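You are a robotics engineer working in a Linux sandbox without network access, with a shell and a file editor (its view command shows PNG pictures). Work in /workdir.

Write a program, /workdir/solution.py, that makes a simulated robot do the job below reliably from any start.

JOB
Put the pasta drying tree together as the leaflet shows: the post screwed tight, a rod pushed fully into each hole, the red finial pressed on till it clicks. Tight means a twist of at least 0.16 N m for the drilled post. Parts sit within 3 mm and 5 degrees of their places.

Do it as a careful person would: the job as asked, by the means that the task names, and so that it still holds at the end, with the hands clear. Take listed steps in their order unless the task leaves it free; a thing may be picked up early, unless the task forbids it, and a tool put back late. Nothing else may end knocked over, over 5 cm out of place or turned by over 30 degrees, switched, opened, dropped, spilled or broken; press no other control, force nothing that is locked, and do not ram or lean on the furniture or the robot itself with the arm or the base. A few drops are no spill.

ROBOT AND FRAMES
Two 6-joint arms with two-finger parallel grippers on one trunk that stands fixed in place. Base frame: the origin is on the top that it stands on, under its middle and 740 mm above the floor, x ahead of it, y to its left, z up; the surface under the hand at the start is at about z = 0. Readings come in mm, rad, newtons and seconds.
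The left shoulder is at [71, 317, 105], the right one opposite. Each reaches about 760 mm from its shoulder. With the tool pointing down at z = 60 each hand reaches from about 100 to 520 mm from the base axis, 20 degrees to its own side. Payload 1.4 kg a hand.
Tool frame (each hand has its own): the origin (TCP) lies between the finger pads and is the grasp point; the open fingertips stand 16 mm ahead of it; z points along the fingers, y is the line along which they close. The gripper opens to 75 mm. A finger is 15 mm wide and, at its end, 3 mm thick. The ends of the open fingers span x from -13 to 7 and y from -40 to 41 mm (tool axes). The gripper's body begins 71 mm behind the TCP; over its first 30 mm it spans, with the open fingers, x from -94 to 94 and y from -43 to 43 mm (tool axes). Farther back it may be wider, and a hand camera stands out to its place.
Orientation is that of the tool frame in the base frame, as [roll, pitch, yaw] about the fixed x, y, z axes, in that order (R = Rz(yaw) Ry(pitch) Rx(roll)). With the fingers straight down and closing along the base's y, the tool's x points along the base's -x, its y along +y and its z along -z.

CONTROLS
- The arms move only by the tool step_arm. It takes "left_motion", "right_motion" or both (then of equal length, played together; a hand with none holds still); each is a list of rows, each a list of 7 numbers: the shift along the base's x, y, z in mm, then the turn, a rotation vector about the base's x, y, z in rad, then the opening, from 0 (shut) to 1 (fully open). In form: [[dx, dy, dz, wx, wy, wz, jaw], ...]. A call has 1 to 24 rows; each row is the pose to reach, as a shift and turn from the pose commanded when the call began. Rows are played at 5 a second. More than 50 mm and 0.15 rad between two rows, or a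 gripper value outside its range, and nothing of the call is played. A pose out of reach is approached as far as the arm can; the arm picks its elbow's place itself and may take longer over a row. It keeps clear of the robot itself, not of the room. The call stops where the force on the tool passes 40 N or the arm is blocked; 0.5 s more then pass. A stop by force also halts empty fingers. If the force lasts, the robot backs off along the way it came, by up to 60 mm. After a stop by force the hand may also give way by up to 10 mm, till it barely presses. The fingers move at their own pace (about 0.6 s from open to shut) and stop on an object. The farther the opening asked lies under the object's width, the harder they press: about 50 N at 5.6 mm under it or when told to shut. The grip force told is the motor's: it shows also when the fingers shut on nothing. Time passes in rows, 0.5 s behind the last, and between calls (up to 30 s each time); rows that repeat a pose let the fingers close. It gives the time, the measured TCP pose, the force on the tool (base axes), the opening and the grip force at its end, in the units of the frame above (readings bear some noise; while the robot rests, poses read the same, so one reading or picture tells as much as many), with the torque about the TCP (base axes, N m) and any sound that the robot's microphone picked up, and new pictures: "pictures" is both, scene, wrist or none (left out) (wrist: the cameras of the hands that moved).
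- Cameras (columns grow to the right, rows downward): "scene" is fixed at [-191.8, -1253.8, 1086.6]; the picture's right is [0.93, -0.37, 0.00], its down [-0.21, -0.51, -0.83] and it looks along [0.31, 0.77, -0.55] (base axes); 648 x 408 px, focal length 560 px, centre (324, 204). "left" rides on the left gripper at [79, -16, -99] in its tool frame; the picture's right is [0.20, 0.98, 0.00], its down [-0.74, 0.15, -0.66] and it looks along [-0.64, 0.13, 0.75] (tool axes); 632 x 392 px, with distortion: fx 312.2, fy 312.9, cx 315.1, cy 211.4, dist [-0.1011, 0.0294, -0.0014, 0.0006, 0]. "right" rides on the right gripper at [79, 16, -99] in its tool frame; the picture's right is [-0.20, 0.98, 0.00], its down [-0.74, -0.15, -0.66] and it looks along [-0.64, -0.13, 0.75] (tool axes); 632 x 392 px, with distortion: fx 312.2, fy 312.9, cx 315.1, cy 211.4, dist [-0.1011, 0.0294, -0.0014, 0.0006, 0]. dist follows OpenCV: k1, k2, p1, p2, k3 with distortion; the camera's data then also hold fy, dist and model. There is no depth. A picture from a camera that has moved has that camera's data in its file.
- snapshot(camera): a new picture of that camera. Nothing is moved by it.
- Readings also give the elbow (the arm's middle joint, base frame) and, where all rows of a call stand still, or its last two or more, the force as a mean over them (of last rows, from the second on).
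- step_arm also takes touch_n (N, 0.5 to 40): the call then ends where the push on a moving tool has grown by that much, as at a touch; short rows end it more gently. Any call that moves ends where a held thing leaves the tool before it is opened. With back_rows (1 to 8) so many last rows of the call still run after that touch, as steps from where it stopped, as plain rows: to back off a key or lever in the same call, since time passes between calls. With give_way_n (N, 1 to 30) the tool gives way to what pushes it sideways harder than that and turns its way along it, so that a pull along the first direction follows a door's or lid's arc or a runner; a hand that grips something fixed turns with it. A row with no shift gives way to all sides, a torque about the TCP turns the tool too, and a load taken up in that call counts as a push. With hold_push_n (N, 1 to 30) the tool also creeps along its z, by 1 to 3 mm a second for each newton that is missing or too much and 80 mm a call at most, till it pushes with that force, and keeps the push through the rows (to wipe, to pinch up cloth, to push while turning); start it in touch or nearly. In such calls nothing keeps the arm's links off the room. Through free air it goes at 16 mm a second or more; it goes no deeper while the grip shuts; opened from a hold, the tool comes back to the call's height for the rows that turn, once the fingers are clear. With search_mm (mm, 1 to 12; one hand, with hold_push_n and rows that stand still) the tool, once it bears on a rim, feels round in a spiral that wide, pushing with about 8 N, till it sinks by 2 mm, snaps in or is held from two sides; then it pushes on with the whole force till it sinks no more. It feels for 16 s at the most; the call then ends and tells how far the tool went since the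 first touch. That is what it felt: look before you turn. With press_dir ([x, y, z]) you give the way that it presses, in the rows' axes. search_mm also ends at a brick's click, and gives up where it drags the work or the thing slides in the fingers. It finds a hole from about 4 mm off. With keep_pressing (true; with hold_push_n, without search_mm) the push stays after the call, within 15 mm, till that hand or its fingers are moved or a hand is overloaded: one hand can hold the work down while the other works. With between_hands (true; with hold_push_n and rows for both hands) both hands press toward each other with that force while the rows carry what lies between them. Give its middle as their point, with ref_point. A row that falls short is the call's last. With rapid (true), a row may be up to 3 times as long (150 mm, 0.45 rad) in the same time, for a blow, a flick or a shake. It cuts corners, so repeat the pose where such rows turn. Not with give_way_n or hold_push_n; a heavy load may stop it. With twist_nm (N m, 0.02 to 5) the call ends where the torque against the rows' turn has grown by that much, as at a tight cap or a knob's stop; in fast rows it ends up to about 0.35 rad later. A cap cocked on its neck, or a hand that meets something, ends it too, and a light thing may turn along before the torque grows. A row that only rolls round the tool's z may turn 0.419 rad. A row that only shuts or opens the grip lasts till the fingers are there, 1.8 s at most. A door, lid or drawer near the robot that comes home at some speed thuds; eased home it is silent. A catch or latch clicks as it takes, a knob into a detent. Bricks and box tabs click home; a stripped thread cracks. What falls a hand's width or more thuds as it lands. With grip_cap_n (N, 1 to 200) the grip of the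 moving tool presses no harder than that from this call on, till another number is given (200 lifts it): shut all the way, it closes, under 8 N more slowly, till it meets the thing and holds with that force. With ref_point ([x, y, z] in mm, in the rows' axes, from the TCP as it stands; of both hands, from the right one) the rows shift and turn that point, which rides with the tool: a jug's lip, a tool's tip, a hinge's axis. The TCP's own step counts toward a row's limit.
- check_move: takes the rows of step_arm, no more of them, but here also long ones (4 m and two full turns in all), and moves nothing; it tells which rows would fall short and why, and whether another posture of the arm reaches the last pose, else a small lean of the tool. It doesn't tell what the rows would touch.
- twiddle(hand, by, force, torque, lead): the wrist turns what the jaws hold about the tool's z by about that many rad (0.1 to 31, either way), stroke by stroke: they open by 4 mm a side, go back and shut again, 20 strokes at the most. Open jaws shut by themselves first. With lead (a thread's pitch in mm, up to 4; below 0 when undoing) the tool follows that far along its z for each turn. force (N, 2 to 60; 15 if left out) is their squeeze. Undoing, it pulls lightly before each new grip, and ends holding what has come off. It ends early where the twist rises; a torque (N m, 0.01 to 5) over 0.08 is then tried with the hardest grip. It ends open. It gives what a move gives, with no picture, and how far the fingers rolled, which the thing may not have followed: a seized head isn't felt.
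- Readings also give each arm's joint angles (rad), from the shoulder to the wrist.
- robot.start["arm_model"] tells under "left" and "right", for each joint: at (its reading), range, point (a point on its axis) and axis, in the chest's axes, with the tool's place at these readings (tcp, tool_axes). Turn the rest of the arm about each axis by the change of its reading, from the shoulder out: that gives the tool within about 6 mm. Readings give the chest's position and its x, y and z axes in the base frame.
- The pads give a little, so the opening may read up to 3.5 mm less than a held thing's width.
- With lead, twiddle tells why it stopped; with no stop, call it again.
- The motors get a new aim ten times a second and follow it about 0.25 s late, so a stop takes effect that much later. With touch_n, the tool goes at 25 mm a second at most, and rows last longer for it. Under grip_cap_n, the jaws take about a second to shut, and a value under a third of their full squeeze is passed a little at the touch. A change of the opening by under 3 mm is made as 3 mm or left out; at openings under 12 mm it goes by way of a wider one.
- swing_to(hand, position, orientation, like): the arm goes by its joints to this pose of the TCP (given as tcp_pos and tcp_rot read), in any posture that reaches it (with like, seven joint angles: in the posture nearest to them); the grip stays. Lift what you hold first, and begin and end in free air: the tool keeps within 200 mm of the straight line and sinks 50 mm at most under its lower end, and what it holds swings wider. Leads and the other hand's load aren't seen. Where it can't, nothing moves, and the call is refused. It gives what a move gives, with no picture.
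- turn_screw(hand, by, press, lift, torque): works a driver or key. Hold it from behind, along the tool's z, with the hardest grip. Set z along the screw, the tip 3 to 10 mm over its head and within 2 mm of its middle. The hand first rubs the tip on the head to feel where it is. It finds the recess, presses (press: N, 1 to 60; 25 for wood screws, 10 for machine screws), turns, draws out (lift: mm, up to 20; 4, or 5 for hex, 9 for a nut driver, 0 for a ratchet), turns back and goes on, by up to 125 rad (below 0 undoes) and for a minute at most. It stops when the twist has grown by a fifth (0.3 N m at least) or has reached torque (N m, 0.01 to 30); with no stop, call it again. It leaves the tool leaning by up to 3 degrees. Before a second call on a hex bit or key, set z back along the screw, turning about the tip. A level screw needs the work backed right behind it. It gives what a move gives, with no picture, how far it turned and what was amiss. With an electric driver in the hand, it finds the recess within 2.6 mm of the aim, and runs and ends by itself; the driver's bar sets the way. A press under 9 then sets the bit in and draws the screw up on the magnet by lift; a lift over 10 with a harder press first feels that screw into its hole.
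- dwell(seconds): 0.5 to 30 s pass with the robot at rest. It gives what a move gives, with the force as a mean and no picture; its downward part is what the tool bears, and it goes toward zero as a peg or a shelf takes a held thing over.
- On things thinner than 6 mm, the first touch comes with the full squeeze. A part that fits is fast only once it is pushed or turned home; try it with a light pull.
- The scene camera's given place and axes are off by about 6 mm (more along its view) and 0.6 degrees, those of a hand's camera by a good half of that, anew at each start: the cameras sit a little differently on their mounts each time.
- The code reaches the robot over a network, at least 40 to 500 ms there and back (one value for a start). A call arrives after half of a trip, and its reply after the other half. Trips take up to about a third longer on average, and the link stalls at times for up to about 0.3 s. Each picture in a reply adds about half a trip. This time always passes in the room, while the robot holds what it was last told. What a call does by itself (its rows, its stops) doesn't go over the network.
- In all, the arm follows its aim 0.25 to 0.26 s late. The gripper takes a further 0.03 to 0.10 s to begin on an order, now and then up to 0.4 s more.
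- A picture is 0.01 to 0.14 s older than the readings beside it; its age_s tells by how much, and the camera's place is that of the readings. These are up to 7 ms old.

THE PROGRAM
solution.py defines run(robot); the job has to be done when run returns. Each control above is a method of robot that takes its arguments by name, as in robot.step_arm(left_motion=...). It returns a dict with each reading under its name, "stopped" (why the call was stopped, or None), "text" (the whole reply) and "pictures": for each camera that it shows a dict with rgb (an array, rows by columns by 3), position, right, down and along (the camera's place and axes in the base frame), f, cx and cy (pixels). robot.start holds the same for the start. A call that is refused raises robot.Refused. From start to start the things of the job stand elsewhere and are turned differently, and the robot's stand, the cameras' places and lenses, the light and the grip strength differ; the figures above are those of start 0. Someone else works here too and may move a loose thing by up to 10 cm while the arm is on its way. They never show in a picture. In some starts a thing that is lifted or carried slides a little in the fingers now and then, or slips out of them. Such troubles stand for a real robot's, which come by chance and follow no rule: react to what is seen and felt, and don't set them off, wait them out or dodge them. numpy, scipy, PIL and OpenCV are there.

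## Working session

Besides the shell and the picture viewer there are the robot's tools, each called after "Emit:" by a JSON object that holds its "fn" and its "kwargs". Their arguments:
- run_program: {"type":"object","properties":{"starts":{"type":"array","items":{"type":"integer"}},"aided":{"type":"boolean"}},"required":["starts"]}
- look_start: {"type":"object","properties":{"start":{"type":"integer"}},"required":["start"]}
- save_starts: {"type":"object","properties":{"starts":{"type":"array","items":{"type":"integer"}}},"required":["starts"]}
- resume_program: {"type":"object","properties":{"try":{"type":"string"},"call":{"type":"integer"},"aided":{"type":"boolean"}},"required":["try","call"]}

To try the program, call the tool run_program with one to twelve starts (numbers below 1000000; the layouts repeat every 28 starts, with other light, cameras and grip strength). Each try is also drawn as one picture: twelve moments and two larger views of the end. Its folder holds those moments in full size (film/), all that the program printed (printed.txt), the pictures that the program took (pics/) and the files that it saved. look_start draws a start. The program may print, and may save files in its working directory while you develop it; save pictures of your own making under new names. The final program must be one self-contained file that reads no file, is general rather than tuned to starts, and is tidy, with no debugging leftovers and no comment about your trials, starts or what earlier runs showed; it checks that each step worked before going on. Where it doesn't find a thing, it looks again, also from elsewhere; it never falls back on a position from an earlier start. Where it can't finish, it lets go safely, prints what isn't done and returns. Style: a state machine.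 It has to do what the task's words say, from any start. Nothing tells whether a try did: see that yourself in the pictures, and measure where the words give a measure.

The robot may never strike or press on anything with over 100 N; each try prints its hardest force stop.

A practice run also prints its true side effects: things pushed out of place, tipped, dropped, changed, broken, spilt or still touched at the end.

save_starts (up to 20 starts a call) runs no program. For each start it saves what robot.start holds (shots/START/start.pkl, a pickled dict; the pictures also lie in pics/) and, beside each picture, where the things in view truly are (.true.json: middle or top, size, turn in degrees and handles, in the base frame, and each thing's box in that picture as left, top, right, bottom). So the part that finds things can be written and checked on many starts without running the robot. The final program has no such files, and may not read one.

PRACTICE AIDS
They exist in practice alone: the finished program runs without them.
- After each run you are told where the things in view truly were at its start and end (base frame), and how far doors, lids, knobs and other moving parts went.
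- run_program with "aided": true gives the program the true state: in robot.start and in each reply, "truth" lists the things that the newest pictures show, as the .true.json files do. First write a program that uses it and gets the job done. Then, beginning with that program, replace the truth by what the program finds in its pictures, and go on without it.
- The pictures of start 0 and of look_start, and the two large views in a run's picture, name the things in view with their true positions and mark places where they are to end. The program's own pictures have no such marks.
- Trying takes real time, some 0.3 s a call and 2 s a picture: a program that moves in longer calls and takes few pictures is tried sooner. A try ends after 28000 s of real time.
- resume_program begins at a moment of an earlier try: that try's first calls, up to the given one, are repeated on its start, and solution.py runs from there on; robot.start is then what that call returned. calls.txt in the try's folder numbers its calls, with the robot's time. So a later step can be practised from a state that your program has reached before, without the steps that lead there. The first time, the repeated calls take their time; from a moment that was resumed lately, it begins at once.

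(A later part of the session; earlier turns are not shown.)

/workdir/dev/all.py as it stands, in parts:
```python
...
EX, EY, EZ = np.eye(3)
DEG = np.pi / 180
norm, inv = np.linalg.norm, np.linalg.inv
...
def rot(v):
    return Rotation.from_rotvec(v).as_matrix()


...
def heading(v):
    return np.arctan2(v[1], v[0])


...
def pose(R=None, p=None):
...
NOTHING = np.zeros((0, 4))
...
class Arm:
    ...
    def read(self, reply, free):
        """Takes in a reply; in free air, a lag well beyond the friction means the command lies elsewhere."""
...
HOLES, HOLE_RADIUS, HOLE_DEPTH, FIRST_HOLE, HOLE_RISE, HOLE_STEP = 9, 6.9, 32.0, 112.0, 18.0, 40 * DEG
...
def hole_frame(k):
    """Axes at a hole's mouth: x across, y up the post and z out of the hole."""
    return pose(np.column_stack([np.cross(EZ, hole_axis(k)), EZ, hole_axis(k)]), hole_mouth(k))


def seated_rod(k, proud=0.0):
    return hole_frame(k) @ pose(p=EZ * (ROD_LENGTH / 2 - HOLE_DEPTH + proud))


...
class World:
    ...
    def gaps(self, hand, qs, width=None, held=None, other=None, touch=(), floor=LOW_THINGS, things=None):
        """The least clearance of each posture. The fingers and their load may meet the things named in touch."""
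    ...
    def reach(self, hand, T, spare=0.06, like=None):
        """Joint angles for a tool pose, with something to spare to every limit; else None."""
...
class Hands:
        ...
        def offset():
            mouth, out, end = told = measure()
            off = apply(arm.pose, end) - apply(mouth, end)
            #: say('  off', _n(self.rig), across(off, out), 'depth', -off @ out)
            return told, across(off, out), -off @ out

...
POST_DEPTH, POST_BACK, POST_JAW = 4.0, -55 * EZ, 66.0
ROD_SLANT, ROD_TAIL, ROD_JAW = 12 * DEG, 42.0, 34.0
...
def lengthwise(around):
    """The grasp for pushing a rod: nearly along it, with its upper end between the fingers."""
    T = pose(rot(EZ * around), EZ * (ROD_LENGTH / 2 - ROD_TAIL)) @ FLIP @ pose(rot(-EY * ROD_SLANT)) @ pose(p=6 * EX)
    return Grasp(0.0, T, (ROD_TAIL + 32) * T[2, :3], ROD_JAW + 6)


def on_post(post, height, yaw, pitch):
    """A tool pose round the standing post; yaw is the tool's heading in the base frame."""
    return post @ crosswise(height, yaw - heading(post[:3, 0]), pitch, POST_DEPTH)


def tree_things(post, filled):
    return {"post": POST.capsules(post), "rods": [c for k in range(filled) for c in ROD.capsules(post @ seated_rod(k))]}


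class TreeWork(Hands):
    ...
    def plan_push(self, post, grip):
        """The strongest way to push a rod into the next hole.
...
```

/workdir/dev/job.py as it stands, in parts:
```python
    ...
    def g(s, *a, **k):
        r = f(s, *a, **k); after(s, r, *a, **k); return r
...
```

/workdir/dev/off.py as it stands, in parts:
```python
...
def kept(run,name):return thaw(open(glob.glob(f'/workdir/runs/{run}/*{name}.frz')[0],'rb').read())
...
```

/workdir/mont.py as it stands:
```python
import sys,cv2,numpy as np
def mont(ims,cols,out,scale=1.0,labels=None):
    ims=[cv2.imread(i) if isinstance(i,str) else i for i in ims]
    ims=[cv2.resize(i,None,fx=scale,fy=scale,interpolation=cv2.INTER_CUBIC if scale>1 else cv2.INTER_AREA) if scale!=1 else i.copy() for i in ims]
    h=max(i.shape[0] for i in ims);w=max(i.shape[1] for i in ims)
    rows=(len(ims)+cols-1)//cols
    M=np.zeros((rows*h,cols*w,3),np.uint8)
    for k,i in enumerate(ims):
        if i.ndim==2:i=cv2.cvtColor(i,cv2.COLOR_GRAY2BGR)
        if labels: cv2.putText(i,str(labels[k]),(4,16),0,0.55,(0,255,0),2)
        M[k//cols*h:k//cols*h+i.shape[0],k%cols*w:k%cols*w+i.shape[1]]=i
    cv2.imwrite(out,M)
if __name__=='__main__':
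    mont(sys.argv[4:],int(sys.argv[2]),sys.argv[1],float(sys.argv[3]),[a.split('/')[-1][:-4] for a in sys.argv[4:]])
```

```bash
cd /workdir && cat src/h_tree.py src/i_job.py; cat dev/job.py dev/off.py build.py
```

```text
# ----------------------------------------------------------- working the tree

FLIP = pose(rot(EY * np.pi))
POST_DEPTH, POST_BACK, POST_JAW = 4.0, -55 * EZ, 66.0
ROD_SLANT, ROD_TAIL, ROD_JAW = 12 * DEG, 42.0, 34.0
FREE_DEPTH, HARDEST_PUSH, HOLDER_SHARE = 4.0, 34.0, 0.78


def lengthwise(around):
    """The grasp for pushing a rod: nearly along it, with its upper end between the fingers."""
    T = pose(rot(EZ * around), EZ * (ROD_LENGTH / 2 - ROD_TAIL)) @ FLIP @ pose(rot(-EY * ROD_SLANT)) @ pose(p=6 * EX)
    return Grasp(0.0, T, (ROD_TAIL + 32) * T[2, :3], ROD_JAW + 6)


def on_post(post, height, yaw, pitch):
    """A tool pose round the standing post; yaw is the tool's heading in the base frame."""
    return post @ crosswise(height, yaw - heading(post[:3, 0]), pitch, POST_DEPTH)


def tree_things(post, filled):
    return {"post": POST.capsules(post), "rods": [c for k in range(filled) for c in ROD.capsules(post @ seated_rod(k))]}


class TreeWork(Hands):
    """Seeing, holding and turning the tree. The hand nearer to it is the holder, the other the pusher."""

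    def __init__(self, robot):
        super().__init__(robot)
        self.post, self.filled, self.tight = None, 0, False
        self.holder, self.pusher = HANDS

    def place_tree(self, post):
        self.post = post
        self.world.things.update(tree_things(post, self.filled))

    def tree_bodies(self, shift=4.0, turn=0.08):
        """The tree as bodies to fit, the post first."""
        post = Body(drilled(range(self.filled, HOLES)) if self.tight else POST, self.post, [shift, shift, 2.5, 0.008, 0.008, turn], EZ * 150)
        rods = [Body(ROD, self.post @ seated_rod(k), [0.3, 0.3, 0.7, 0.008, 0.008, 0], -EZ * 60, carrier=post)
                for k in range(self.filled)]
        foot = Body(FOOT, self.post, [0.3, 0.3, 0.3 if self.tight else 5, 0, 0, 0], carrier=post)
        return [post, foot] + rods

    def stood_up(self, post):
        return turned(post, turn_onto(post[:3, 2], self.world.up), apply(post, EZ * 150))

    def see_tree(self, *cameras):
        bodies = self.tree_bodies()
        fit_together(bodies + list(cameras), (12, 6, 3, 2, 1.5))
        if not bodies[0].plain(0.55):
            raise Trouble("the tree isn't where it was")
        self.place_tree(self.stood_up(bodies[0].T))
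        return bodies

    def swing_path(self, hand, T):
        """The way to another pose for a hand whose open fingers are round the post; None if there is none."""
        arm = self.arms[hand]
        if arm.grasp is None or norm(apply(inv(self.post), arm.pose[:3, 3])[:2]) > 20:
            return None
        path = self.world.straight(hand, arm.pose, T, EZ * POST_DEPTH)
        return None if path is None or self.world.gaps(hand, path, touch=["post"], floor=25).min() < 4 else path

    def grip_post(self, hand, height, yaw, pitch):
        T = on_post(self.post, height, yaw, pitch)
        swing = self.swing_path(hand, T)
        if swing is None:
            self.go(hand, self.world.reach(hand, T @ pose(p=POST_BACK), 0.02), POST_JAW, floor=25)
        else:
            self.rig.follow(hand, swing, 0.9)
        self.see_tree(trusted(self.look(hand)))
        self.close_on(hand, POST, on_post(self.post, height, yaw, pitch), Grasp(0, None, POST_BACK, POST_JAW))

    def plan_stroke(self, hand, wanted):
        """The grip from which a hand can turn the post the farthest clockwise: angle, height, yaw, pitch."""
        step, best = 0.1, (0.0,)
        yaws = heading(self.post[:3, 3] - ARM_BASE[hand]) + np.arange(1.7, -1.71, -step)
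        allow = dict(width=POST_JAW, held=NOTHING, other=NOTHING, touch=["post"], floor=25)
        for height, pitch in itertools.product((180, 225, 262), (0.1, 0.35, 0.6)):
            poses = [on_post(self.post, height, yaw, pitch) for yaw in yaws]
            qs = [self.world.reach(hand, T, 0.1) for T in poses] + [None]
            for first, T in enumerate(poses):
                last = first
                while qs[last] is not None and (last - first - 1) * step < wanted:
                    things = tree_things(self.post @ pose(rot(EZ * step * (first - last))), self.filled)
                    if (self.filled or last % 3 == 0) and self.world.gaps(hand, qs[last], things=things, **allow) < 8:
                        break
                    last += 1
                turn = min(wanted, (last - first - 1) * step)
                if turn > 0:
                    worth = turn - height / 3000 - pitch / 5 - 0.03 * max(q[4] ** 2 for q in qs[first:last]) + 1
                    if worth > best[0] and (self.world.approach(hand, T, POST_BACK, 8, **allow) is not None or
                                            self.swing_path(hand, T) is not None):
                        best = worth, turn, height, yaws[first], pitch
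        return best[1:] or (0.0, None, None, None)

    def stroke(self, hand, plan, press, drift):
        """Turns the post clockwise while pressing it down and drawing it aside by drift."""
        arm, turn = self.arms[hand], plan[0]
        if not turn:
            raise Trouble("no room to turn the post")
        self.grip_post(hand, *plan[1:])
        start, up = arm.pose, self.world.up
        poses = [shifted(turned(start, rot(-up * turn * t), apply(start, EZ * POST_DEPTH)), t * drift)
                 for t in np.linspace(0, 1, 3 + int(turn / 0.1))]
        self.rig.follow(hand, [ik(hand, T) for T in poses], 0.8, push=(-up * press, EZ * POST_DEPTH))
        self.rig.relax(hand)
        moved = self.stood_up(arm.pose @ inv(start) @ self.post)
        self.place_tree(shifted(moved, up * ((self.post - moved)[:3, 3] @ up)))
        self.let_go(hand)

    def plan_push(self, post, grip):
        """The strongest way to push a rod into the next hole.

        Returns the force that it allows, the holder's height, yaw and pitch, and the rod's turn about itself."""
        world, k = self.world, self.filled
        hole, things = post @ hole_frame(k), tree_things(post, k)
        out, holds, pushes = hole[:3, 2], [], []
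        for around in np.arange(0, 360, 15) * DEG:
            T = post @ seated_rod(k) @ pose(rot(EZ * around)) @ inv(grip)
            path = world.approach(self.pusher, T, 76 * grip[:3, 2], 8, 0.1, width=ROD_JAW, held=NOTHING, other=NOTHING,
                                  things=things, floor=35)
            if path is not None:
                force = min(world.strength(self.pusher, q, -out, grip[:3, 3]) for q in path[1:])
                pushes.append((force, 3 * min(map(slack, path)), path, around))
        for yaw, (rise, pitch) in itertools.product(np.arange(-100, 101, 10) * DEG + heading(out),
                                                    [(12, 0.0), (16, 0.17), (20, 0.35)] if pushes else []):
            place = min(hole_mouth(k)[2] + rise, POST_LENGTH - 9), yaw, pitch
            T = on_post(post, *place)
            path = world.approach(self.holder, T, POST_BACK, 3, 0.1, width=POST_JAW, held=NOTHING, other=NOTHING,
                                  things=tree_things(post, k + 1), touch=["post"], floor=25)
            if path is not None:
                force = world.strength(self.holder, path[-1], out, apply(inv(T), hole[:3, 3])) / HOLDER_SHARE
                holds.append((force, 3 * min(map(slack, path)), world.body(self.holder, path[-1], POST_JAW, NOTHING), place))

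        def worth(pair):
            return min(pair[0][0], pair[1][0], HARDEST_PUSH) + sum(0.03 * force + ease for force, ease, _, _ in pair)

        for push, hold in sorted(itertools.product(pushes, holds), key=worth, reverse=True)[:60]:
            if world.gaps(self.pusher, push[2], ROD_JAW, NOTHING, hold[2], floor=0, things={}).min() > 12:
                return min(push[0], hold[0], HARDEST_PUSH), hold[3], push[3]
        return 0.0, None, None


# -------------------------------------------------------------------- the job

TREE_ROOM = 285.0


def foot_capsules(T):
    return [moved_capsule(T, capsule([x, -y, -12], [x, y, -12], 12))
            for x, y in (FOOT_RADIUS - 10) * ring(20)[:10, :2]]


class Job(TreeWork):
    """The state machine: each state is a method that returns the next state."""

    def __init__(self, robot):
        super().__init__(robot)
        self.foot = self.site = self.finial = self.hold = self.around = self.entry = None
        self.rods, self.standing, self.crowned = [], False, False
        self.allowed, self.needed = 0.0, None

    def neighbours(self, T):
        rods = [c for rod in self.rods if rod is not T for c in ROD.capsules(rod)]
        return rods + foot_capsules(self.post if self.tight else self.foot)

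    def downward(self, T):
        """The way around a lying cylinder that points down."""
        return heading(-self.world.up @ T[:3, :3])

    def best_rods(self, views):
        rods = sorted(find_rods(views), key=lambda rod: -rod.share)
        return [rod.T for rod in rods[:HOLES - self.filled]]

    def survey(self):
        shots = survey(self.rig)
        sightings, spots = calibrate({hand: arm.model for hand, arm in self.arms.items()}, shots)
        if sightings.min() < 100:
            raise Trouble("the cameras show too little to measure the arms by")
        self.rig.take(self.rig.reply)
        views, world = [shot[3] for shot in shots], self.world
        world.up = upright(views)
        self.foot = (find_foot(views) or self.search(find_foot, np.array([330.0, 60, 0]))).T
        world.base = self.foot[:3, 3] - FOOT_HEIGHT * world.up
        world.clutter = clutter_spheres(spots, world.height(spots))
        post, ball = find_lying_post(views), find_ball(views)
        self.post, self.finial, self.rods = post and post.T, ball and ball.T, self.best_rods(views)
        return self.fetch_post

    # The post

    def fetch_post(self):
        if self.post is None:
            self.post = self.search(find_lying_post, self.foot[:3, 3] - 200 * EY).T
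        T, self.post = self.post, None
        self.world.things["loose post"] = POST.capsules(T)
        grasps = [Grasp(abs(along - 150) / 60 + abs(lean) + abs(pitch - 0.1),
                        crosswise(along, self.downward(T) + lean, pitch, 0), -65 * EZ, POST_JAW)
                  for along in (120, 150, 180) for lean in (0, -0.3, 0.3, -0.6, 0.6) for pitch in (-0.1, 0.1, 0.3, 0.5)]
        plans = [(self.plan_pick(hand, POST, T, grasps, self.neighbours(T)), hand) for hand in HANDS]
        plans = [(grasp.cost + abs(norm(self.foot[:3, 3] - ARM_BASE[hand]) - 430) / 150, grasp, hand) for grasp, hand in plans if grasp]
        if not plans:
            raise Trouble("the post is out of reach")
        _, grasp, hand = min(plans, key=lambda plan: plan[0])

        def refit(view):
            seen = fit([view], BARE_POST, T, [3, 3, 3, 0.02, 0.02, 0.1], (8, 4, 2), EZ * 150)
            return seen.T if seen.plain() else None

        return self.set_post if self.pick(hand, POST, T, grasp, refit) else self.fetch_post

    def set_post(self):
        """Stands the post on the foot's stud."""
        hand, world, up = self.carrier(POST), self.world, self.world.up
        arm = self.arms[hand]

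        def over(height, turn):
            return pose(frame_along(up) @ rot(EZ * turn), self.foot[:3, 3] + up * height) @ inv(arm.grip)

        def ease(turn):
            T = over(0, turn)
            paths = [world.approach(hand, T, back, 10, 0.1, held=NOTHING, other=NOTHING, floor=25)
                     for back in (45 * up @ T[:3, :3], POST_BACK)]
            return sum(-9 if path is None else min(map(slack, path)) - 0.3 * abs(path[0][4]) for path in paths)

        def measure():
            post, foot = self.in_hand(hand), Body(FOOT, self.foot, [5, 5, 2.5, 0.005, 0.005, 0])
            fit_together([post, foot, trusted(self.look(hand)), loose(self.look(OTHER[hand]))], (12, 8, 4, 2, 1.5))
            if not foot.plain(0.5):
                self.foot = self.search(find_foot, self.foot[:3, 3]).T
                raise Trouble("the foot isn't where it was")
            if not post.plain():
                raise Trouble("the post isn't seen in the hand")
            #: V > 1 and say('  true', *[t[1:] for t in last_true(self, 'post', 'foot')])
            grip = inv(arm.pose) @ post.T
            self.post = pose(self.stood_up(post.T)[:3, :3], foot.T[:3, 3] + up * THREAD_LENGTH)
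            return shifted(self.post, up * (STUD_LENGTH - THREAD_LENGTH)) @ inv(grip), up, grip[:3, 3]

        self.stand_aside(OTHER[hand])
        self.go(hand, world.reach(hand, over(40, max(np.arange(0, 360, 10) * DEG, key=ease))), floor=35)
        facing = unit(arm.pose[:2, 2])
        self.look_at(OTHER[hand], np.vstack([apply(self.foot, 70 * ring(6)), self.foot[:3, 3] + 130 * up]), 230,
                     lambda o: 2 * abs(elevation(o) - 0.5) + abs(unit(o[:2]) @ facing))
        self.enter(hand, measure, 4.5)
        self.standing = True
        self.place_tree(self.post)
        self.rig.relax(hand)
        arm.grasp = Grasp(0, None, POST_BACK, POST_JAW)
        self.let_go(hand)
        self.holder = nearer_hand(self.post[:3, 3])
        self.pusher = OTHER[self.holder]
        away = across(self.post[:3, 3] - ARM_BASE[self.holder], up)
        self.site = self.post[:3, 3] + unit(away) * max(TREE_ROOM - norm(away), 0)
        return self.screw_post

    def homeward(self, most):
        way = across(self.site - self.post[:3, 3], self.world.up)
        return unit(way) * min(norm(way), most)

    def screw_post(self):
        """Turns the post till it sits on the foot and drags the foot round, which takes more than the twist asked for."""
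        hand = max(HANDS, key=lambda h: self.plan_stroke(h, 3)[0])
        watcher, world = OTHER[hand], self.world
        self.withdraw(watcher)
        turn, height, yaw, pitch = self.plan_stroke(hand, 3)
        poses = [on_post(self.post, height, yaw - t, pitch) for t in np.linspace(-0.3, turn, 8)]
        world.things["sweep"] = [moved_capsule(T, capsule([-44, 0, -166], [x, 0, -100], 45)) for T in poses for x in (-60, 65)]
        side = level(heading(ARM_BASE[watcher] - self.post[:3, 3]))
        try:
            view = self.look_at(watcher, apply(self.post, FOOT_RADIUS * ring(8)), 250,
                                lambda o: 2 * abs(elevation(o) - 0.7) + 0.2 * angle(o, side), ["post"])
        finally:
            del world.things["sweep"]
        grain, dragged = None, 0
        for _ in range(30):
            post, foot = self.see_tree(trusted(view))
            before, grain = grain, foot_grain(view, foot.T, POST.capsules(post.T))
            seated = (post.T - foot.T)[:3, 3] @ world.up < 2.5
            #: say('  gap', (post.T - foot.T)[:3, 3] @ world.up, *[t[1:3] for t in last_true(self, 'post', 'foot')])
            dragged = dragged + 1 if before is not None and grain_turn(before, grain) > turn / 2 and seated else 0
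            if dragged >= 2 and norm(self.homeward(20)) < 15:
                self.tight = True
                return self.find_tree
            plan = self.plan_stroke(hand, 3)
< truncated lines 287-331 >
...ROD, T, grasps, self.neighbours(T))
            if grasp:
                plans.append((grasp.cost + 0.5 * (hand == self.pusher) + norm((T - self.post)[:3, 3]) / 1000, i, hand, grasp))
        if not plans:
            self.rods = []
            raise Trouble("no rod is within reach")
        _, i, hand, grasp = min(plans, key=lambda plan: plan[0])
        T = self.rods.pop(i)

        def refit(view):
            seen = fit([view], ROD, T, [4, 1.5, 4, 0.01, 0.04, 0], (8, 4, 2))
            return seen.T if seen.plain(0.6, 16) else None

        return self.pass_rod if self.pick(hand, ROD, T, grasp, refit) else self.fetch_rod

    def pass_rod(self):
        """Passes the rod from hand to hand till the pusher has it lengthwise."""
        giver, random = self.carrier(ROD), self.world.random
        grip = self.arms[giver].grip

        def offer():
            end = FLIP if random.random() < 0.5 else np.eye(4)
            if giver == self.holder or random.random() < 0.5:
                grasp = lengthwise(random.uniform(0, 2 * np.pi))
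            else:
                T = crosswise(random.choice([-60, 60]), random.uniform(0, 2 * np.pi), random.uniform(-0.5, 0.5), 4)
                grasp = Grasp(0.0, T, -50 * EZ, ROD_JAW)
            return grasp._replace(T=end @ grasp.T, cost=0.5 * abs((grip @ end @ grasp.T)[1, 1]))

        meeting = self.plan_meeting(giver, offer)
        if meeting is None:
            raise Trouble("the hands find no place to meet")
        self.hand_over(giver, meeting)
        return self.hold_post if giver == self.holder else self.pass_rod

    def hold_post(self):
        self.allowed, self.hold, self.around = self.plan_push(self.post, self.arms[self.pusher].grip)
        #: say('  plan', self.allowed, self.hold, self.around, 'hole', heading((self.post @ hole_frame(self.filled))[:3, 2]) / DEG)
        if not self.allowed:
            raise Trouble("the next hole is out of reach")
        self.grip_post(self.holder, *self.hold)
        return self.start_rod

    def start_rod(self):
        """Sets the rod's tip into the mouth of the next hole."""
        hand, k = self.pusher, self.filled
        arm, grips = self.arms[hand], []
        ready = seated_rod(k, HOLE_DEPTH) @ pose(rot(EZ * self.around))

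        def measure():
            rod, bodies = self.in_hand(hand), self.tree_bodies()
            fit_together([rod, trusted(self.look(hand)), loose(self.look(self.holder))] + bodies, (10, 6, 3, 2, 1.5, 1))
            if not (rod.plain() and bodies[0].plain(0.55)):
                raise Trouble("rod and hole aren't seen together")
            grips.append(inv(arm.pose) @ rod.T)
            #: V > 1 and say('   tip in tool', rod_ends(grips[-1])[0], 'hole', apply(bodies[0].T, hole_mouth(k)), heading((bodies[0].T @ hole_frame(k))[:3, 2]) / DEG)
            return bodies[0].T @ ready @ inv(grips[-1]), (bodies[0].T @ ready)[:3, 2], rod_ends(grips[-1])[0]

        self.go(hand, self.world.reach(hand, self.post @ ready @ pose(p=30 * EZ) @ inv(arm.grip), 0.02), floor=35)
        (aligned, out, _), depth = self.enter(hand, measure, 2.0)
        arm.carry(ROD, grips[-1])
        self.entry = aligned, out, depth
        return self.push_rod

    def push_rod(self):
        """Pushes the rod home against the holder, harder and harder till it moves and then till it stops."""
        pusher, holder = self.arms[self.pusher], self.arms[self.holder]
        aligned, out, first = self.entry
        tip, held = rod_ends(pusher.grip)[0], holder.q
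        point = apply(inv(holder.pose) @ pusher.pose, tip)
        pusher.grasp = lengthwise(0)
        force, depth, sliding = 8.0, first, None
        for _ in range(40):
            goal = pose(aligned[:3, :3], apply(holder.pose, point) - out * (depth - first) - aligned[:3, :3] @ tip)
            self.rig.lean({self.pusher: (ik(self.pusher, goal), -out * force, tip),
                           self.holder: (held, out * force * HOLDER_SHARE, point)})
            before, depth = depth, first + (apply(holder.pose, point) - apply(pusher.pose, tip)) @ out
            #: V > 1 and say('   push', force, depth, apply(holder.pose, point) - apply(fk(self.holder, held), point), rotvec(pusher.pose[:3, :3] @ aligned[:3, :3].T) / DEG)
            if depth > first + 5 and sliding is None:
                sliding = force
            if depth - before < 0.5 and (force >= self.allowed or depth > HOLE_DEPTH - 4 and force >= sliding + 4):
                break
            if depth - before < 3:
                force = min(max(force + 3, (self.needed or 0) - 3), self.allowed)
        self.needed = sliding or self.needed
        self.rig.relax(*HANDS)
        if depth < first + 5:
            self.withdraw(self.pusher)
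            raise Trouble("the rod doesn't go in")
        self.let_go(self.pusher)
        self.withdraw(self.pusher)
        self.proud = max(HOLE_DEPTH - depth, 0)
        return self.check_rod

    def check_rod(self):
        """Looks from the side at how far the rod stands out."""
        T = self.post @ seated_rod(self.filled, self.proud)
        self.world.things["rod"] = ROD.capsules(T)
        self.let_go(self.holder)
        view = self.look_at(self.pusher, apply(T, [-70 * EZ, 90 * EZ]), 200,
                            lambda o: 2 * abs(o @ T[:3, 2]) + abs(elevation(o) - 0.5), ["post", "rod"])
        bodies = self.tree_bodies()
        rod = Body(ROD, T, [0.3, 0.3, 8, 0.03, 0.03, 0], -EZ * 60, carrier=bodies[0])
        fit_together(bodies + [rod, trusted(view)], (10, 6, 4, 2, 1.5))
        self.proud = (inv(bodies[0].T @ seated_rod(self.filled)) @ rod.T)[2, 3]
        #: say('  proud', self.proud, rod.share, rod.count, [round(norm(np.array(t[1])[:2] - p[1][:2]), 1) for t in last_true(self, 'rod') for p in last_true(self, 'post') if t[1][2] > 100])
        if not rod.plain() or self.proud > 2:
            raise Trouble("the rod stands out")
        del self.world.things["rod"]
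        self.filled += 1
        self.place_tree(self.stood_up(bodies[0].T))
        return self.turn_tree if self.filled < HOLES else None

STOP = None; FIRST = None
def _tracer(J):
    """Logs chosen locals whenever chosen lines have run."""
    import sys, linecache
def _wrap(cls, name, after):
    f = getattr(cls, name)
    def g(s, *a, **k):
        r = f(s, *a, **k); after(s, r, *a, **k); return r
    setattr(cls, name, g)
def _n(rig): return rig.robot.first + len(rig.robot.log) - 1
_fit = fit_together; FITS = []; _J = []
def fit_together(bodies, reaches):
    import sys
    caller = sys._getframe(1); who = caller.f_code.co_name
    if who == 'fit': caller = caller.f_back; who = caller.f_code.co_name
    if who in ('find_foot', 'find_lying_post', 'rod_from_streak', 'find_ball', '<listcomp>'): return _fit(bodies, reaches)
    T0 = [b.T for b in bodies]; pre = [(b.part and b.part.name, b.T, b.spread, b.about, [(v.tag, v.camera, v.doubt) for v in b.views], [bodies.index(m) for m in b.moved_by]) for b in bodies]
    _fit(bodies, reaches)
    FITS.append(dict(n=_n(_J[0].rig), who=who, pre=pre, filled=_J[0].filled, reaches=reaches, T=[b.T for b in bodies], q=[(b.share, b.count) for b in bodies],
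                     pics=[(v.tag, [v.project(moved_outline(b.T, b.part.outline(apply(inv(b.T), v.eye)))[:, 0]).astype(np.float32) for b in bodies if b.part]) for c in bodies for v in c.views]))
    if V > 2 or min([b.share for b in bodies if b.part][:1]) < .75: say('   fit', _n(_J[0].rig), who, *['%s %.2f/%d %s' % (b.part.name, b.share, b.count, apply(b.T, b.about) - apply(T, b.about)) for b, T in zip(bodies, T0) if b.part][:2])
_look = Rig.look; VIEWS = {}
def _look2(s, hand, margin=3):
    v = _look(s, hand, margin); v.tag = len(s.robot.log) - 1; o = s.arms[OTHER[hand]]; VIEWS[v.tag] = (hand, s.arms[hand].pose, s.arms[hand].width, v.camera, o.q, o.width); return v
Rig.look = _look2
_wrap(Rig, 'creep', lambda s, r, hand, T, out, point: V > 1 and say('   creep', _n(s), apply(s.arms[hand].pose, point) - apply(T, point)))
_wrap(TreeWork, 'stroke', lambda s, r, hand, plan, *a, **k: V > 1 and say('  stroke', _n(s.rig), hand, np.array(plan) * [1 / DEG, 1, 1 / DEG, 1]))
_wrap(Hands, 'close_on', lambda s, r, hand, part, T, g: V > 1 and say('   closed', _n(s.rig), hand, part.name, s.arms[hand].width, (inv(T) @ s.arms[hand].pose)[:3, 3]))
def last_true(J, *names):
    r = next((r for k, _, r in J.rig.robot.log[::-1] if k == 'snapshot'), {})
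    return [(t['name'][-4:], t['centre'], t.get('yaw'), t.get('tilt')) for t in r.get('truth', []) if any(n in t['name'] for n in names) and 'board' not in t['name']]
def experiment(robot, J):
    if J is None: J = Job(robot); J.state = 'survey'
    _J.append(J); J.state = FIRST or J.state
    try:
        for i in range(600):
            if J.state is None or (STOP and i and STOP(J)): break
            t = time.process_time(); name = J.state
            nxt = J.step(getattr(J, name)) if hasattr(J, 'step') else getattr(J, name)()
            J.state = nxt and nxt.__name__
            keep('cp_%d_%s' % (_n(J.rig), J.state), J); say(name, '->', _n(J.rig), 't', int(J.rig.reply['time']), 'cpu', int(time.process_time() - t))
    finally:
        pickle.dump((FITS, VIEWS), open('fits.pkl', 'wb'))
V = 2
import sys,glob,pickle,time,os
sys.path.insert(0,'/workdir')
exec(compile(''.join(open(f).read() for f in sorted(glob.glob('/workdir/src/[a-z]_*.py'))),'/workdir/dev/all.py','exec'))
open('/workdir/dev/all.py','w').write(''.join(open(f).read() for f in sorted(glob.glob('/workdir/src/[a-z]_*.py'))))
from mont import mont
np.set_printoptions(precision=1,suppress=True,linewidth=170)
def load_log(run,rgb=True):
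    L=pickle.load(open(f'/workdir/runs/{run}/log.pkl','rb'))
    for c in('left','right','scene') if rgb else ():
        P=[r['pictures'][c] for _,_,r in L if c in r['pictures']];F=sorted(glob.glob(f'/workdir/runs/{run}/pics/*_{c}.png'),key=lambda f:int(os.path.basename(f).split('_')[0]))
        if len(P)!=len(F):print('pics mismatch',c,len(P),len(F))
        for p,f in zip(P[::-1],F[::-1]):p['rgb']=cv2.imread(f)[...,::-1]
    return L
class Replay:
    Refused=RuntimeError
    def __init__(s,L):s.L=L;s.i=0;s.start=L[0][2]
    def __getattr__(s,k):
        def f(**a):
            s.i+=1;assert s.L[s.i][0]==k,(s.i,k,s.L[s.i][0]);return s.L[s.i][2]
        return f
def truth(L,upto=None):
    T={}
    for _,_,r in L[:upto]:
        for t in r.get('truth',[]):T[(t['name'],tuple(t.get('centre',[0])))]=t
    return list(T.values())
def show(v,pts=(),scale=1,crop=None,flip=True):
    im=cv2.resize(v.rgb[...,::-1],None,fx=scale,fy=scale,interpolation=cv2.INTER_CUBIC)
    for P,col in zip(pts,[(0,255,0),(255,0,255),(255,255,0),(0,255,255),(255,0,0)]*20):
        P=np.asarray(P);U=v.project(P) if P.shape[-1]==3 else P
        for u in U.reshape(-1,2):cv2.circle(im,tuple(np.round(((u+.5)*scale-.5)*16).astype(int)),12,col,-1,cv2.LINE_AA,4)
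    if crop is not None:
        c,w=crop;u=(v.project(c)*scale).astype(int);im=cv2.getRectSubPix(im,(w,w),(float(u[0]),float(u[1])))
    return np.ascontiguousarray(im[::-1,::-1]) if flip else im
def surveyed(run):
    f=f'/workdir/dev/cache_{run}.pkl';L=load_log(run)
    rig=Rig(Replay(L));shots=survey(rig);views=[s[3] for s in shots]
    if not os.path.exists(f):
        D=calibrate({h:a.model for h,a in rig.arms.items()},shots)[1];pickle.dump(([v.camera for v in views],D),open(f,'wb'))
    C,D=pickle.load(open(f,'rb'))
    for v,c in zip(views,C):v.place(c)
    return L,views,D
def align(A,B):
    A,B=np.array(A),np.array(B);R=Rotation.align_vectors(B-B.mean(0),A-A.mean(0))[0].as_matrix();return pose(R,B.mean(0)-R@A.mean(0))
exec(open('/workdir/dev/rec.py').read())
def kept(run,name):return thaw(open(glob.glob(f'/workdir/runs/{run}/*{name}.frz')[0],'rb').read())
def trace(run,h,a,b,cmd=None):
    L=load_log(run,False);C=pose_read(h,L[0][2]) if cmd is None else cmd
    for i,(n,A,r) in enumerate(L[:b+1]):
        if n!='step_arm':continue
        if h+'_motion' in A:m=np.array(A[h+'_motion'][-1]);C=pose(rot(m[3:6])@C[:3,:3],C[:3,3]+m[:3])
        if i>=a:
            q=joints_read(h,r);tau=jacobian(h,q).T@np.r_[np.array(r[h+'_force'])/1000,r[h+'_ft_torque']]
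            print(i,len(A.get(h+'_motion',[])),'q',(q*1000).round().astype(int),'lag',((ik(h,C)-q)*1000).round().astype(int),'tau/K',(-tau/STIFFNESS*1000).round().astype(int),r[h+'_grip_width'],extra(r))
def refine_dims(sets,outline,names,about=(0,0,0),bright=0.,spread=[2,2,2,.01,.01,.02],rounds=4):
    G=globals();items=[[v,T] for V,T in sets for v in V]
    for it in range(rounds):
        H=np.diag([1/(0.1 if 'STEP' in n or 'TILT' in n else 3.)**2 for n in names]);g=np.zeros(len(names));res=[]
        for v,T0 in items:
            v.doubt=0;f=fit([v],outline,T0,spread,(3,1.5,1),bright,about);T=f.T
            if f.count<20:continue
            P=lambda:moved_outline(T,outline(apply(inv(T),v.eye)));O=P();pts,nrm,off,w=edge_offsets(v,O,1.5,bright);i=cdist(pts,O[:,0]).argmin(1)
            cols=[]
            for n in names:
                G[n]+=1e-5;cols.append(((v.project(P()[i,0])-v.project(pts))*nrm).sum(1)/1e-5);G[n]-=1e-5
            s=((v.project(pts[:,None]+.05*T[:3,:3].T)-v.project(pts)[:,None])*nrm[:,None]).sum(-1)/.05;B=np.c_[s,np.cross(apply(inv(T),pts)-about,s)];A=np.array(cols).T
            w=w/(1+(off/.7)**2)**2/.5**2;Hb=np.linalg.inv(B.T@(w[:,None]*B)+np.diag(np.array(spread)**-2.));C=A.T@(w[:,None]*B)
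            H+=A.T@(w[:,None]*A)-C@Hb@C.T;g+=A.T@(w*off)-C@Hb@(B.T@(w*off))*0;res+=list(abs(off))
        d=np.linalg.solve(H,g)
        for n,x in zip(names,d):G[n]+=0.7*x
    print('res',np.median(res),{n:(round(G[n]/(DEG if 'STEP' in n or 'TILT' in n else 1),2).item(),round(s,3).item()) for n,s in zip(names,np.sqrt(np.diag(np.linalg.inv(H))))})
"""build.py experiment.py [checkpoint.frz] [guard seconds] [NAME=value ...]: dev build of solution.py. '#: code' lines in src are dev-only."""
import sys,glob,base64,os,re
parts=''.join(open(f).read() for f in sorted(glob.glob('src/[a-z]_*.py')))
if sys.argv[1]=='final':
    s=re.sub(r'(?m)^ *#: .*\n','',parts);compile(s,'solution.py','exec');open('solution.py','w').write(s);sys.exit()
parts=re.sub(r'(?m)^( *)#: ',r'\1',parts)
cp=next((a for a in sys.argv[2:] if a.endswith('.frz')),None);sec=next((int(a) for a in sys.argv[2:] if a.isdigit()),900)
s=parts+open('dev/guard.py').read()+open('dev/rec.py').read()+open(sys.argv[1]).read()+''.join(a+'\n' for a in sys.argv[2:] if '=' in a)
s+=f'''
STATE={base64.b64encode(open(cp,'rb').read()) if cp else None!r}
def run(robot):
    _guard({sec});robot=Rec(robot);robot.first={int(os.path.basename(cp).split('_')[1]) if cp else 0}
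    try: experiment(robot, thaw(base64.b64decode(STATE),robot) if STATE else None)
    except BaseException as e: say('EXC',robot.first+len(robot.log)-1,repr(e),[(f.name,f.lineno) for f in traceback.extract_tb(e.__traceback__)][1:])
    finally: robot.save()
'''
compile(s,'solution.py','exec');open('solution.py','w').write(s)
```

```bash
cd /workdir && sed -n 55,135p src/b_model.py; echo ......; sed -n 138,192p src/i_job.py; cat dev/rec.py dev/sub.py o
```

```text
FINGER_HULL = np.array([[6, 0, 17], [6, 3, 17], [-8, 0, 17], [-8, 3, 17], [-68, 0, -62], [-60, 22, -62],
                        [-26, 0, -72], [-26, 28, -72], [-15, 31, -56], [-14, 0, -52]], float)
RAIL_HULL = np.array([[x, y, z] for x in (-68, -22) for y in (-72, 72) for z in (-57, -100)], float)


def finger_hulls(width):
    return [(FINGER_HULL + [0, width / 2, 0]) * [1, s, 1] for s in (-1, 1)] + [RAIL_HULL]


class View:
    """A picture together with the pose of its camera."""

    def __init__(self, picture, camera):
        self.rgb = np.ascontiguousarray(picture["rgb"])
        self.colour = self.rgb.astype(np.float32)
        self.dist = np.array(picture.get("dist", np.zeros(5)), float)
        scale = 1.003 if "dist" in picture else 1.0
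        self.f = np.array([picture["f"], picture.get("fy", picture["f"])]) * scale
        self.centre = np.array([picture["cx"], picture["cy"]]) - 0.5
        self.clear = np.ones(self.rgb.shape[:2], np.uint8)
        self.screens, self.doubt = [], 0.5
        self.place(camera)

    def place(self, camera):
        self.camera, self.eye = camera, camera[:3, 3]

    def project(self, points):
        """Pixels of points; those out of the field of view land far outside the picture."""
        p = (np.asarray(points, float) - self.eye) @ self.camera[:3, :3]
        z = np.maximum(p[..., 2], 1.0)
        x, y = p[..., 0] / z, p[..., 1] / z
        r2 = np.minimum(x * x + y * y, 2.5)
        k1, k2, p1, p2 = self.dist[:4]
        radial, near = 1 + k1 * r2 + k2 * r2 * r2, r2 < 2.5
        u = x * radial + near * (2 * p1 * x * y + p2 * (r2 + 2 * x * x))
        v = y * radial + near * (p1 * (r2 + 2 * y * y) + 2 * p2 * x * y)
        return np.clip(np.stack([u, v], -1) * self.f + self.centre, -8000, 8000)

    def flat(self, uv):
        K = np.array([[self.f[0], 0, self.centre[0]], [0, self.f[1], self.centre[1]], [0, 0, 1]])
        uv = np.asarray(uv, float)
        return cv2.undistortPoints(uv.reshape(-1, 1, 2), K, self.dist).reshape(uv.shape)

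    def rays(self, uv):
        xy = self.flat(uv)
        return unit(np.concatenate([xy, np.ones_like(xy[..., :1])], -1) @ self.camera[:3, :3].T)

    def on_plane(self, uv, z):
        d = self.rays(uv)
        return self.eye + d * (z - self.eye[2]) / np.minimum(d[..., 2:], -1e-3)

    def sample(self, uv, image=None):
        image = self.colour if image is None else image
        flat = np.asarray(uv, np.float32).reshape(-1, 2)
        grid = np.zeros((-(-len(flat) // 1000) * 1000 + 1000, 2), np.float32)
        grid[:len(flat)] = flat
        out = cv2.remap(image, grid.reshape(-1, 1000, 2), None, cv2.INTER_LINEAR)
        return out.reshape(len(grid), -1)[:len(flat)].reshape(uv.shape[:-1] + image.shape[2:])

    def sees(self, uv):
        h, w = self.clear.shape
        u, v = np.round(uv[..., 0]).astype(int), np.round(uv[..., 1]).astype(int)
        inside = (u > 0) & (u < w - 1) & (v > 0) & (v < h - 1)
        return inside & (self.clear[v * inside, u * inside] > 0)

    def hide(self, points, margin=3):
        """Leaves out the part of the picture that a convex body covers."""
        hull = cv2.convexHull(self.project(points).astype(np.int32))
        cv2.fillConvexPoly(self.clear, hull, 0)
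        cv2.polylines(self.clear, [hull], True, 0, 2 * margin)


def picture_pose(picture):
    axes = np.column_stack([picture[k] for k in ("right", "down", "along")])
    return pose(Rotation.from_matrix(axes).as_matrix(), picture["position"])


def motor_angles(hand, reply):
    """The motors' angles, averaged over the two readings that tell them."""
    q, other = joints_read(hand, reply), ik(hand, pose_read(hand, reply))
......
            #: say('  gap', (post.T - foot.T)[:3, 3] @ world.up, *[t[1:3] for t in last_true(self, 'post', 'foot')])
            dragged = dragged + 1 if before is not None and grain_turn(before, grain) > turn / 2 and seated else 0
            if dragged >= 2 and norm(self.homeward(20)) < 15:
                self.tight = True
                return self.find_tree
            plan = self.plan_stroke(hand, 3)
            self.stroke(hand, plan, 8, self.homeward(25 if dragged else 3))
            turn, view = plan[0], self.look(watcher)
        raise Trouble("the post doesn't get tight")

    def find_tree(self):
        """Looks at the tree afresh, to learn where it stands and how its holes are turned."""
        self.stand_aside(self.holder)
        near = heading(ARM_BASE[self.pusher] - self.post[:3, 3])
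        views = [self.look_at(self.pusher, apply(self.post, [EZ * 0, EZ * POST_LENGTH]), 330,
                              lambda o: angle(o, level(near + side) + 0.5 * EZ), ["post", "rods"]) for side in (-0.5, 0.5)]
        foot = find_foot(views) or self.search(find_foot, self.post[:3, 3])
        stem = pose(frame_along(self.world.up), foot.T[:3, 3])
        self.place_tree(with_holes(views, stem, range(self.filled, HOLES))[1])
        self.see_tree(trusted(*views))
        return self.turn_tree

    # The rods

    def turn_tree(self):
        """Turns the tree clockwise till the next hole faces a way in which the arms are strong."""
        grip = inv(lengthwise(0).T)
        enough = HARDEST_PUSH if self.needed is None else self.needed + 8
        turns = np.arange(0, 360, 10) * DEG
        worth = [min(self.plan_push(self.post @ pose(rot(-EZ * turn)), grip)[0], enough) for turn in turns]
        worth = 0.6 * np.array(worth) + 0.2 * (np.roll(worth, 1) + np.roll(worth, -1)) - 0.8 * turns
        goal = heading(self.post[:3, 0]) - turns[worth.argmax()]
        for _ in range(10):
            left = (heading(self.post[:3, 0]) - goal + 0.15) % (2 * np.pi) - 0.15
            if left < 0.09:
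                break
            self.stand_aside(self.pusher)
            self.stroke(self.holder, self.plan_stroke(self.holder, left), 0, self.homeward(5))
        self.withdraw(self.holder)
        return self.fetch_rod

    def fetch_rod(self):
        if not self.rods:
            self.rods = self.search(self.best_rods, self.post[:3, 3] - SIDE[self.holder] * 200 * EY)
        plans = []
        for (i, T), hand in itertools.product(enumerate(self.rods), HANDS):
            grasps = [Grasp(abs(along) / 30 + 1.5 * abs(lean) + abs(pitch),
                            end @ crosswise(along, self.downward(T @ end) + lean, pitch, 7.5), -60 * EZ, ROD_JAW)
                      for end in (np.eye(4), FLIP) for along in (0, -20, 20)
                      for lean in (0, -0.2, 0.2, -0.4, 0.4) for pitch in (0, -0.25, 0.25, -0.5, 0.5)]
            grasp = self.plan_pick(hand, ROD, T, grasps, self.neighbours(T))
            if grasp:
                plans.append((grasp.cost + 0.5 * (hand == self.pusher) + norm((T - self.post)[:3, 3]) / 1000, i, hand, grasp))
        if not plans:
            self.rods = []

import pickle, time, traceback, io, base64, zlib
class Rec:
    def __init__(s, robot):
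        s._r = robot; s.Refused = robot.Refused; s.start = robot.start; s.log = []; s.note('start', {}, robot.start); s.t0 = time.time(); s.first = 0
    def note(s, name, a, r):
        r = dict(r); r['pictures'] = {c: {k: v for k, v in p.items() if k != 'rgb'} for c, p in r.get('pictures', {}).items()}
        s.log.append((name, a, r))
    def __getattr__(s, name):
        def f(**a):
            if len(s.log) > 5000: raise KeyboardInterrupt('too many calls')
            r = getattr(s._r, name)(**a); s.note(name, a, r); return r
        return f
    def save(s): pickle.dump(s.log, open('log.pkl', 'wb'))
def extra(r): return [l for l in r['text'].split('\n') if not l.startswith(('left_', 'right_', 'chest', 'time')) and 'allow a turn' not in l]
np.set_printoptions(precision=1, suppress=True, linewidth=170)
def freeze(obj):
    class P(pickle.Pickler):
        def persistent_id(s, o):
            if isinstance(o, Rec): return 'robot'
            if isinstance(o, Part): return next(k for k, v in globals().items() if v is o and k.isupper())
            if isinstance(o, dict) and 'pictures' in o and 'text' in o: return 'reply'
            if isinstance(o, type) and globals().get(o.__name__) is o and o.__module__ == Rec.__module__: return o.__name__
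    b = io.BytesIO(); P(b, 4).dump(obj); return zlib.compress(b.getvalue(), 1)
def thaw(data, robot=None):
    class U(pickle.Unpickler):
        def persistent_load(s, k): return robot if k == 'robot' else (robot and robot.start) if k == 'reply' else globals()[k]
    o = U(io.BytesIO(zlib.decompress(data))).load()
    if hasattr(o, 'rig'): o.rig.robot = robot
    return o
def keep(name, obj): open(name + '.frz', 'wb').write(freeze(obj))
def mark(job, name):
    r = job.rig.robot; keep('cp_%d_%s' % (r.first + len(r.log) - 1, name), job); say('MARK', r.first + len(r.log) - 1, name)
def say(*a):
    with open('out.txt', 'a') as f: print(*[round(float(x), 2) if isinstance(x, (float, np.floating)) else x for x in a], file=f)
def true(job, *names, camera='scene'):
    r = job.rig.robot.snapshot(camera=camera) if camera else job.rig.robot.log[-1][2]
    return [(t['name'][-4:], t['centre'], t.get('yaw'), t.get('tilt')) for t in r.get('truth', []) if any(n in t['name'] for n in names) and 'board' not in t['name']]
def feel(J,h,tag=''):
    a=J.arms[h];r=J.rig.robot.dwell(seconds=1.0);J.rig.take(r)
    tau=jacobian(h,a.motors).T@np.r_[np.array(r[h+'_force'])/1000,r[h+'_ft_torque']]
    say(tag,'lag',((a.aim-a.motors)*1000).round(),'tau/K',(-tau/STIFFNESS*1000).round(),'F',r[h+'_force'],'p',a.pose[:3,3],extra(r))

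def resync(J):
    """Rebuilds the commands by wiggling in free air."""
    for h,a in J.arms.items():
        if h in J.rig.touching: continue
        J.rig.touching.add(h);c=a.aim.copy();Q=[]
        for s in (1,-1,1,-1):
            J.rig.play({h:paced(h,np.array([a.aim,c+s*np.array([.02,.03,-.03,.04,.04,.04]),c]),0.3)},rest=2);Q.append(a.motors)
        a.command=fk(h,np.mean(Q,0));J.rig.touching.discard(h);J.rig.take(J.rig.reply)
def near_true(J,name,p,camera=None):
    T=true(J,name,camera=camera);return min(T,key=lambda t:norm(np.array(t[1])-p)) if T else None
def sub(f,*pairs):
    f='/workdir/src/'+next(x for x in __import__('os').listdir('/workdir/src') if x.startswith(f+'_')) if len(f)==1 else f
    s=open(f).read()
    for a,b in zip(pairs[::2],pairs[1::2]):
        if isinstance(a,tuple):
            assert s.count(a[0])==1,(f,a[0],s.count(a[0]));i=s.index(a[0]);j=s.index(a[1],i+1) if a[1] else len(s);s=s[:i]+b+s[j:]
        else:
            assert s.count(a)==1,(f,a,s.count(a));s=s.replace(a,b)
    open(f,'w').write(s)
#!/bin/bash
cd /workdir; n=${1:-$(ls runs | tail -1 | cut -d_ -f1)}
for r in runs/${n}*; do echo "== $r"; (grep -v "Warning\|^  " $r/printed.txt | head -30; cat $r/out.txt) 2>/dev/null | sed 's/\. / /g; s/\.0\b//g; s/  */ /g; s/np.float64//g' | tr -d "',"; done; date
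```

```bash
cd /workdir && cat > dev/t21.py <<'E'
exec(open('dev/off.py').read())
J=kept('027_start8','hold_post');w=J.world
print(J.holder,J.post[:3,3],w.base,w.up,len(w.clutter),list(w.things), {h:(a.model.offset*1000).round() for h,a in J.arms.items()})
print('clutter near',w.clutter[norm(w.clutter[:,:2]-J.post[:2,3],axis=1)<450][:,:3])
grip=inv(lengthwise(0).T)
for hd in range(40,150,10):
    post=J.post@pose(rot(EZ*(hd*DEG-heading(J.post[:3,0]))));post[2,3]=26.6
    k=0;things=tree_things(post,k);out=(post@hole_frame(0))[:3,2]
    R=[]
    for around in np.arange(0,360,15)*DEG:
        T = post @ seated_rod(k) @ pose(rot(EZ * around)) @ inv(grip)
        qs=[w.reach(J.pusher,T@pose(p=t*76*grip[:3,2]),0.1) for t in (0,1,.5)]
        if all(q is not None for q in qs): R.append(round(w.gaps(J.pusher,np.array(qs),width=ROD_JAW,held=NOTHING,other=NOTHING,things=things,floor=35).min()))
    H=[]
    for yaw,(rise,pitch) in itertools.product(np.arange(-100,101,10)*DEG+heading(out),[(12,0.),(16,.17),(20,.35)]):
        T=on_post(post,112+rise,yaw,pitch)
        qs=[w.reach(J.holder,T@pose(p=t*POST_BACK),0.1) for t in (0,1,.5)]
        if all(q is not None for q in qs): H.append(round(w.gaps(J.holder,np.array(qs),width=POST_JAW,held=NOTHING,other=NOTHING,things=tree_things(post,1),touch=['post'],floor=25).min()))
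    print(hd,R,H,J.plan_push(post,grip))
E
OMP_NUM_THREADS=1 python3 dev/t21.py
```

```text
right [245.7 -87.1  18.7] [ 254.7 -110.4   -2.2] [0. 0. 1.] 81 ['post', 'rods'] {'left': array([ -7.,   6.,   7.,  -5., -16.,  20.]), 'right': array([-12.,  13.,  -3.,  34.,   4.,  -9.])}
clutter near [[ 495.   -46.1   77.7]
 [ 540.8  -88.4   77.7]
 [ 529.5  -77.6   71.3]
 [ 536.2  -67.5   89. ]
 [ 571.3 -388.7   77.8]
 [ 569.8 -306.5   65.8]
 [ 569.6 -263.6   66.3]
 [ 565.3 -233.7   75.2]
 [ 573.1 -221.4   69.2]
 [ 545.8  -92.4   72.5]
 [ 563.8  -79.7   75.2]
 [ 604.3 -347.7  128.5]
 [ 586.6 -309.9   94.1]
 [ 578.3 -296.5   81.6]
 [ 587.8 -281.1   96.7]
 [ 606.5 -297.2  128.4]
 [ 593.  -223.   102.6]
 [ 623.3 -316.4  157.5]
 [ 615.6 -230.3  141. ]
 [ 632.2 -237.2  185.9]
 [ 645.  -224.6  188.8]
 [ 657.4 -259.1  179.2]
 [ 666.9 -227.7  225. ]
 [ 666.4 -222.8  223.2]
 [ 673.1 -213.9  232.3]]
40 [] [-11, 13, 22, 16, 24, 16, 26, 16, 24, 16, 22, 16, 18, 16, 16, 11] (0.0, None, None)
50 [] [-11, 13, 18, 16, 22, 16, 24, 16, 24, 16, 24, 16, 22, 16, 16, 16] (0.0, None, None)
60 [] [-11, 11, 14, 16, 18, 16, 22, 16, 24, 16, 26, 16, 24, 16, 16, 16] (0.0, None, None)
70 [] [-11, 7, 9, 11, 14, 16, 18, 16, 22, 16, 24, 16, 26, 16, 16, 16] (0.0, None, None)
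80 [] [-11, 4, 5, 7, 9, 11, 14, 16, 18, 16, 22, 16, 24, 16, 16, 16] (0.0, None, None)
90 [] [-11, 4, 2, 4, 5, 7, 9, 11, 14, 16, 18, 16, 22, 16, 16, 16] (0.0, None, None)
100 [] [-11, 5, 1, 4, 2, 4, 5, 7, 9, 11, 14, 16, 18, 16, 16, 16] (0.0, None, None)
110 [] [9, 4, 5, 1, 4, 2, 4, 5, 7, 9, 11, 14, 16, 16, 16] (0.0, None, None)
120 [] [7, 9, 4, 5, 1, 4, 2, 4, 5, 7, 9, 11, 16, 16] (0.0, None, None)
130 [] [7, 9, 4, 5, 1, 4, 2, 4, 5, 7, 11, 16] (0.0, None, None)
140 [] [7, 9, 4, 5, 1, 4, 2, 4, 7, 11] (0.0, None, None)
```

```bash
cd /workdir && cat > dev/t22.py <<'E'
exec(open('dev/off.py').read())
J=kept('027_start8','hold_post');w=J.world;w.clutter=NOTHING
for a in J.arms.values(): a.model.offset[:]=0
grip=inv(lengthwise(0).T)
k=int(sys.argv[1]);J.filled=k
t=time.time()
print('k',k,'x',list(range(240,441,40)))
for y in range(-70,-271,-40):
    row=[]
    for x in range(240,441,40):
        F=[]
        hs=np.arange(60,141,8)
        for hd in hs:
            post=pose(rot(EZ*(hd*DEG-k*HOLE_STEP)),[x,y,24]);F.append(J.plan_push(post,grip)[0])
        F=np.array(F);g=hs[F>=25]
        row.append('%2d %3d-%3d'%(F.max(),g.min() if len(g) else 0,g.max() if len(g) else 0))
    print(y,' | '.join(row))
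print(time.time()-t)
E
(OMP_NUM_THREADS=1 python3 dev/t22.py 0 > /tmp/a0 &  OMP_NUM_THREADS=1 python3 dev/t22.py 8 > /tmp/a8; wait); OMP_NUM_THREADS=1 python3 dev/t22.py 4; cat /tmp/a0 /tmp/a8
```

```text
k 4 x [240, 280, 320, 360, 400, 440]
-70 34  92-132 | 34  92-100 | 34  92-108 | 34  92-116 | 34  92-116 | 30  92-100
-110 34  84-100 | 34  84-108 | 34  84-116 | 34  92-116 | 33  92-108 | 29  92-100
-150 34  76-116 | 34  76-132 | 34  84-108 | 34  84-108 | 34  84-108 | 28  92-100
-190  0   0-  0 | 34  76-108 | 34  76-108 | 32  84-100 | 30  84-100 | 26  92- 92
-230  0   0-  0 | 31  68-100 | 32  76-100 | 29  84- 92 | 26  92- 92 | 24   0-  0
-270  0   0-  0 | 28  76- 76 | 27  84-100 | 26  84- 84 | 24   0-  0 | 24   0-  0
16.84103775024414
k 0 x [240, 280, 320, 360, 400, 440]
-70  0   0-  0 | 34  92- 92 | 34  92-100 | 34  92-100 | 34  92-108 | 31  92-100
-110 34  84- 84 | 34  84- 92 | 34  84-100 | 34  92-108 | 33  92-108 | 29  92-100
-150 34  76- 84 | 34  76- 92 | 34  84-100 | 34  84-108 | 34  84-108 | 28  92-100
-190  0   0-  0 | 34  76-100 | 34  76-108 | 32  84-100 | 29  84-100 | 26  92- 92
-230  0   0-  0 | 31  68- 92 | 31  76-100 | 28  84- 92 | 26  92- 92 | 24   0-  0
-270  0   0-  0 | 21   0-  0 | 27  84-100 | 25  84- 84 | 24   0-  0 | 23   0-  0
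7.286012411117554
k 8 x [240, 280, 320, 360, 400, 440]
-70 34  92-132 | 34  92-132 | 34  92-124 | 34  92-124 | 34  92-116 | 29  92-100
-110 34  84-124 | 34  84-124 | 34  84-116 | 34  92-116 | 33  92-108 | 29  92-100
-150 34  76-108 | 34  76-116 | 34  84-108 | 34  84-108 | 34  84-108 | 28  92-100
-190  0   0-  0 | 34  76-100 | 34  76-108 | 32  84-100 | 30  84-100 | 26  92- 92
-230  0   0-  0 | 31  76- 76 | 32  76- 92 | 28  84- 92 | 26  92- 92 | 24   0-  0
-270  0   0-  0 |  0   0-  0 | 27  84- 84 | 25  84- 84 | 24   0-  0 | 23   0-  0
21.320390462875366
```

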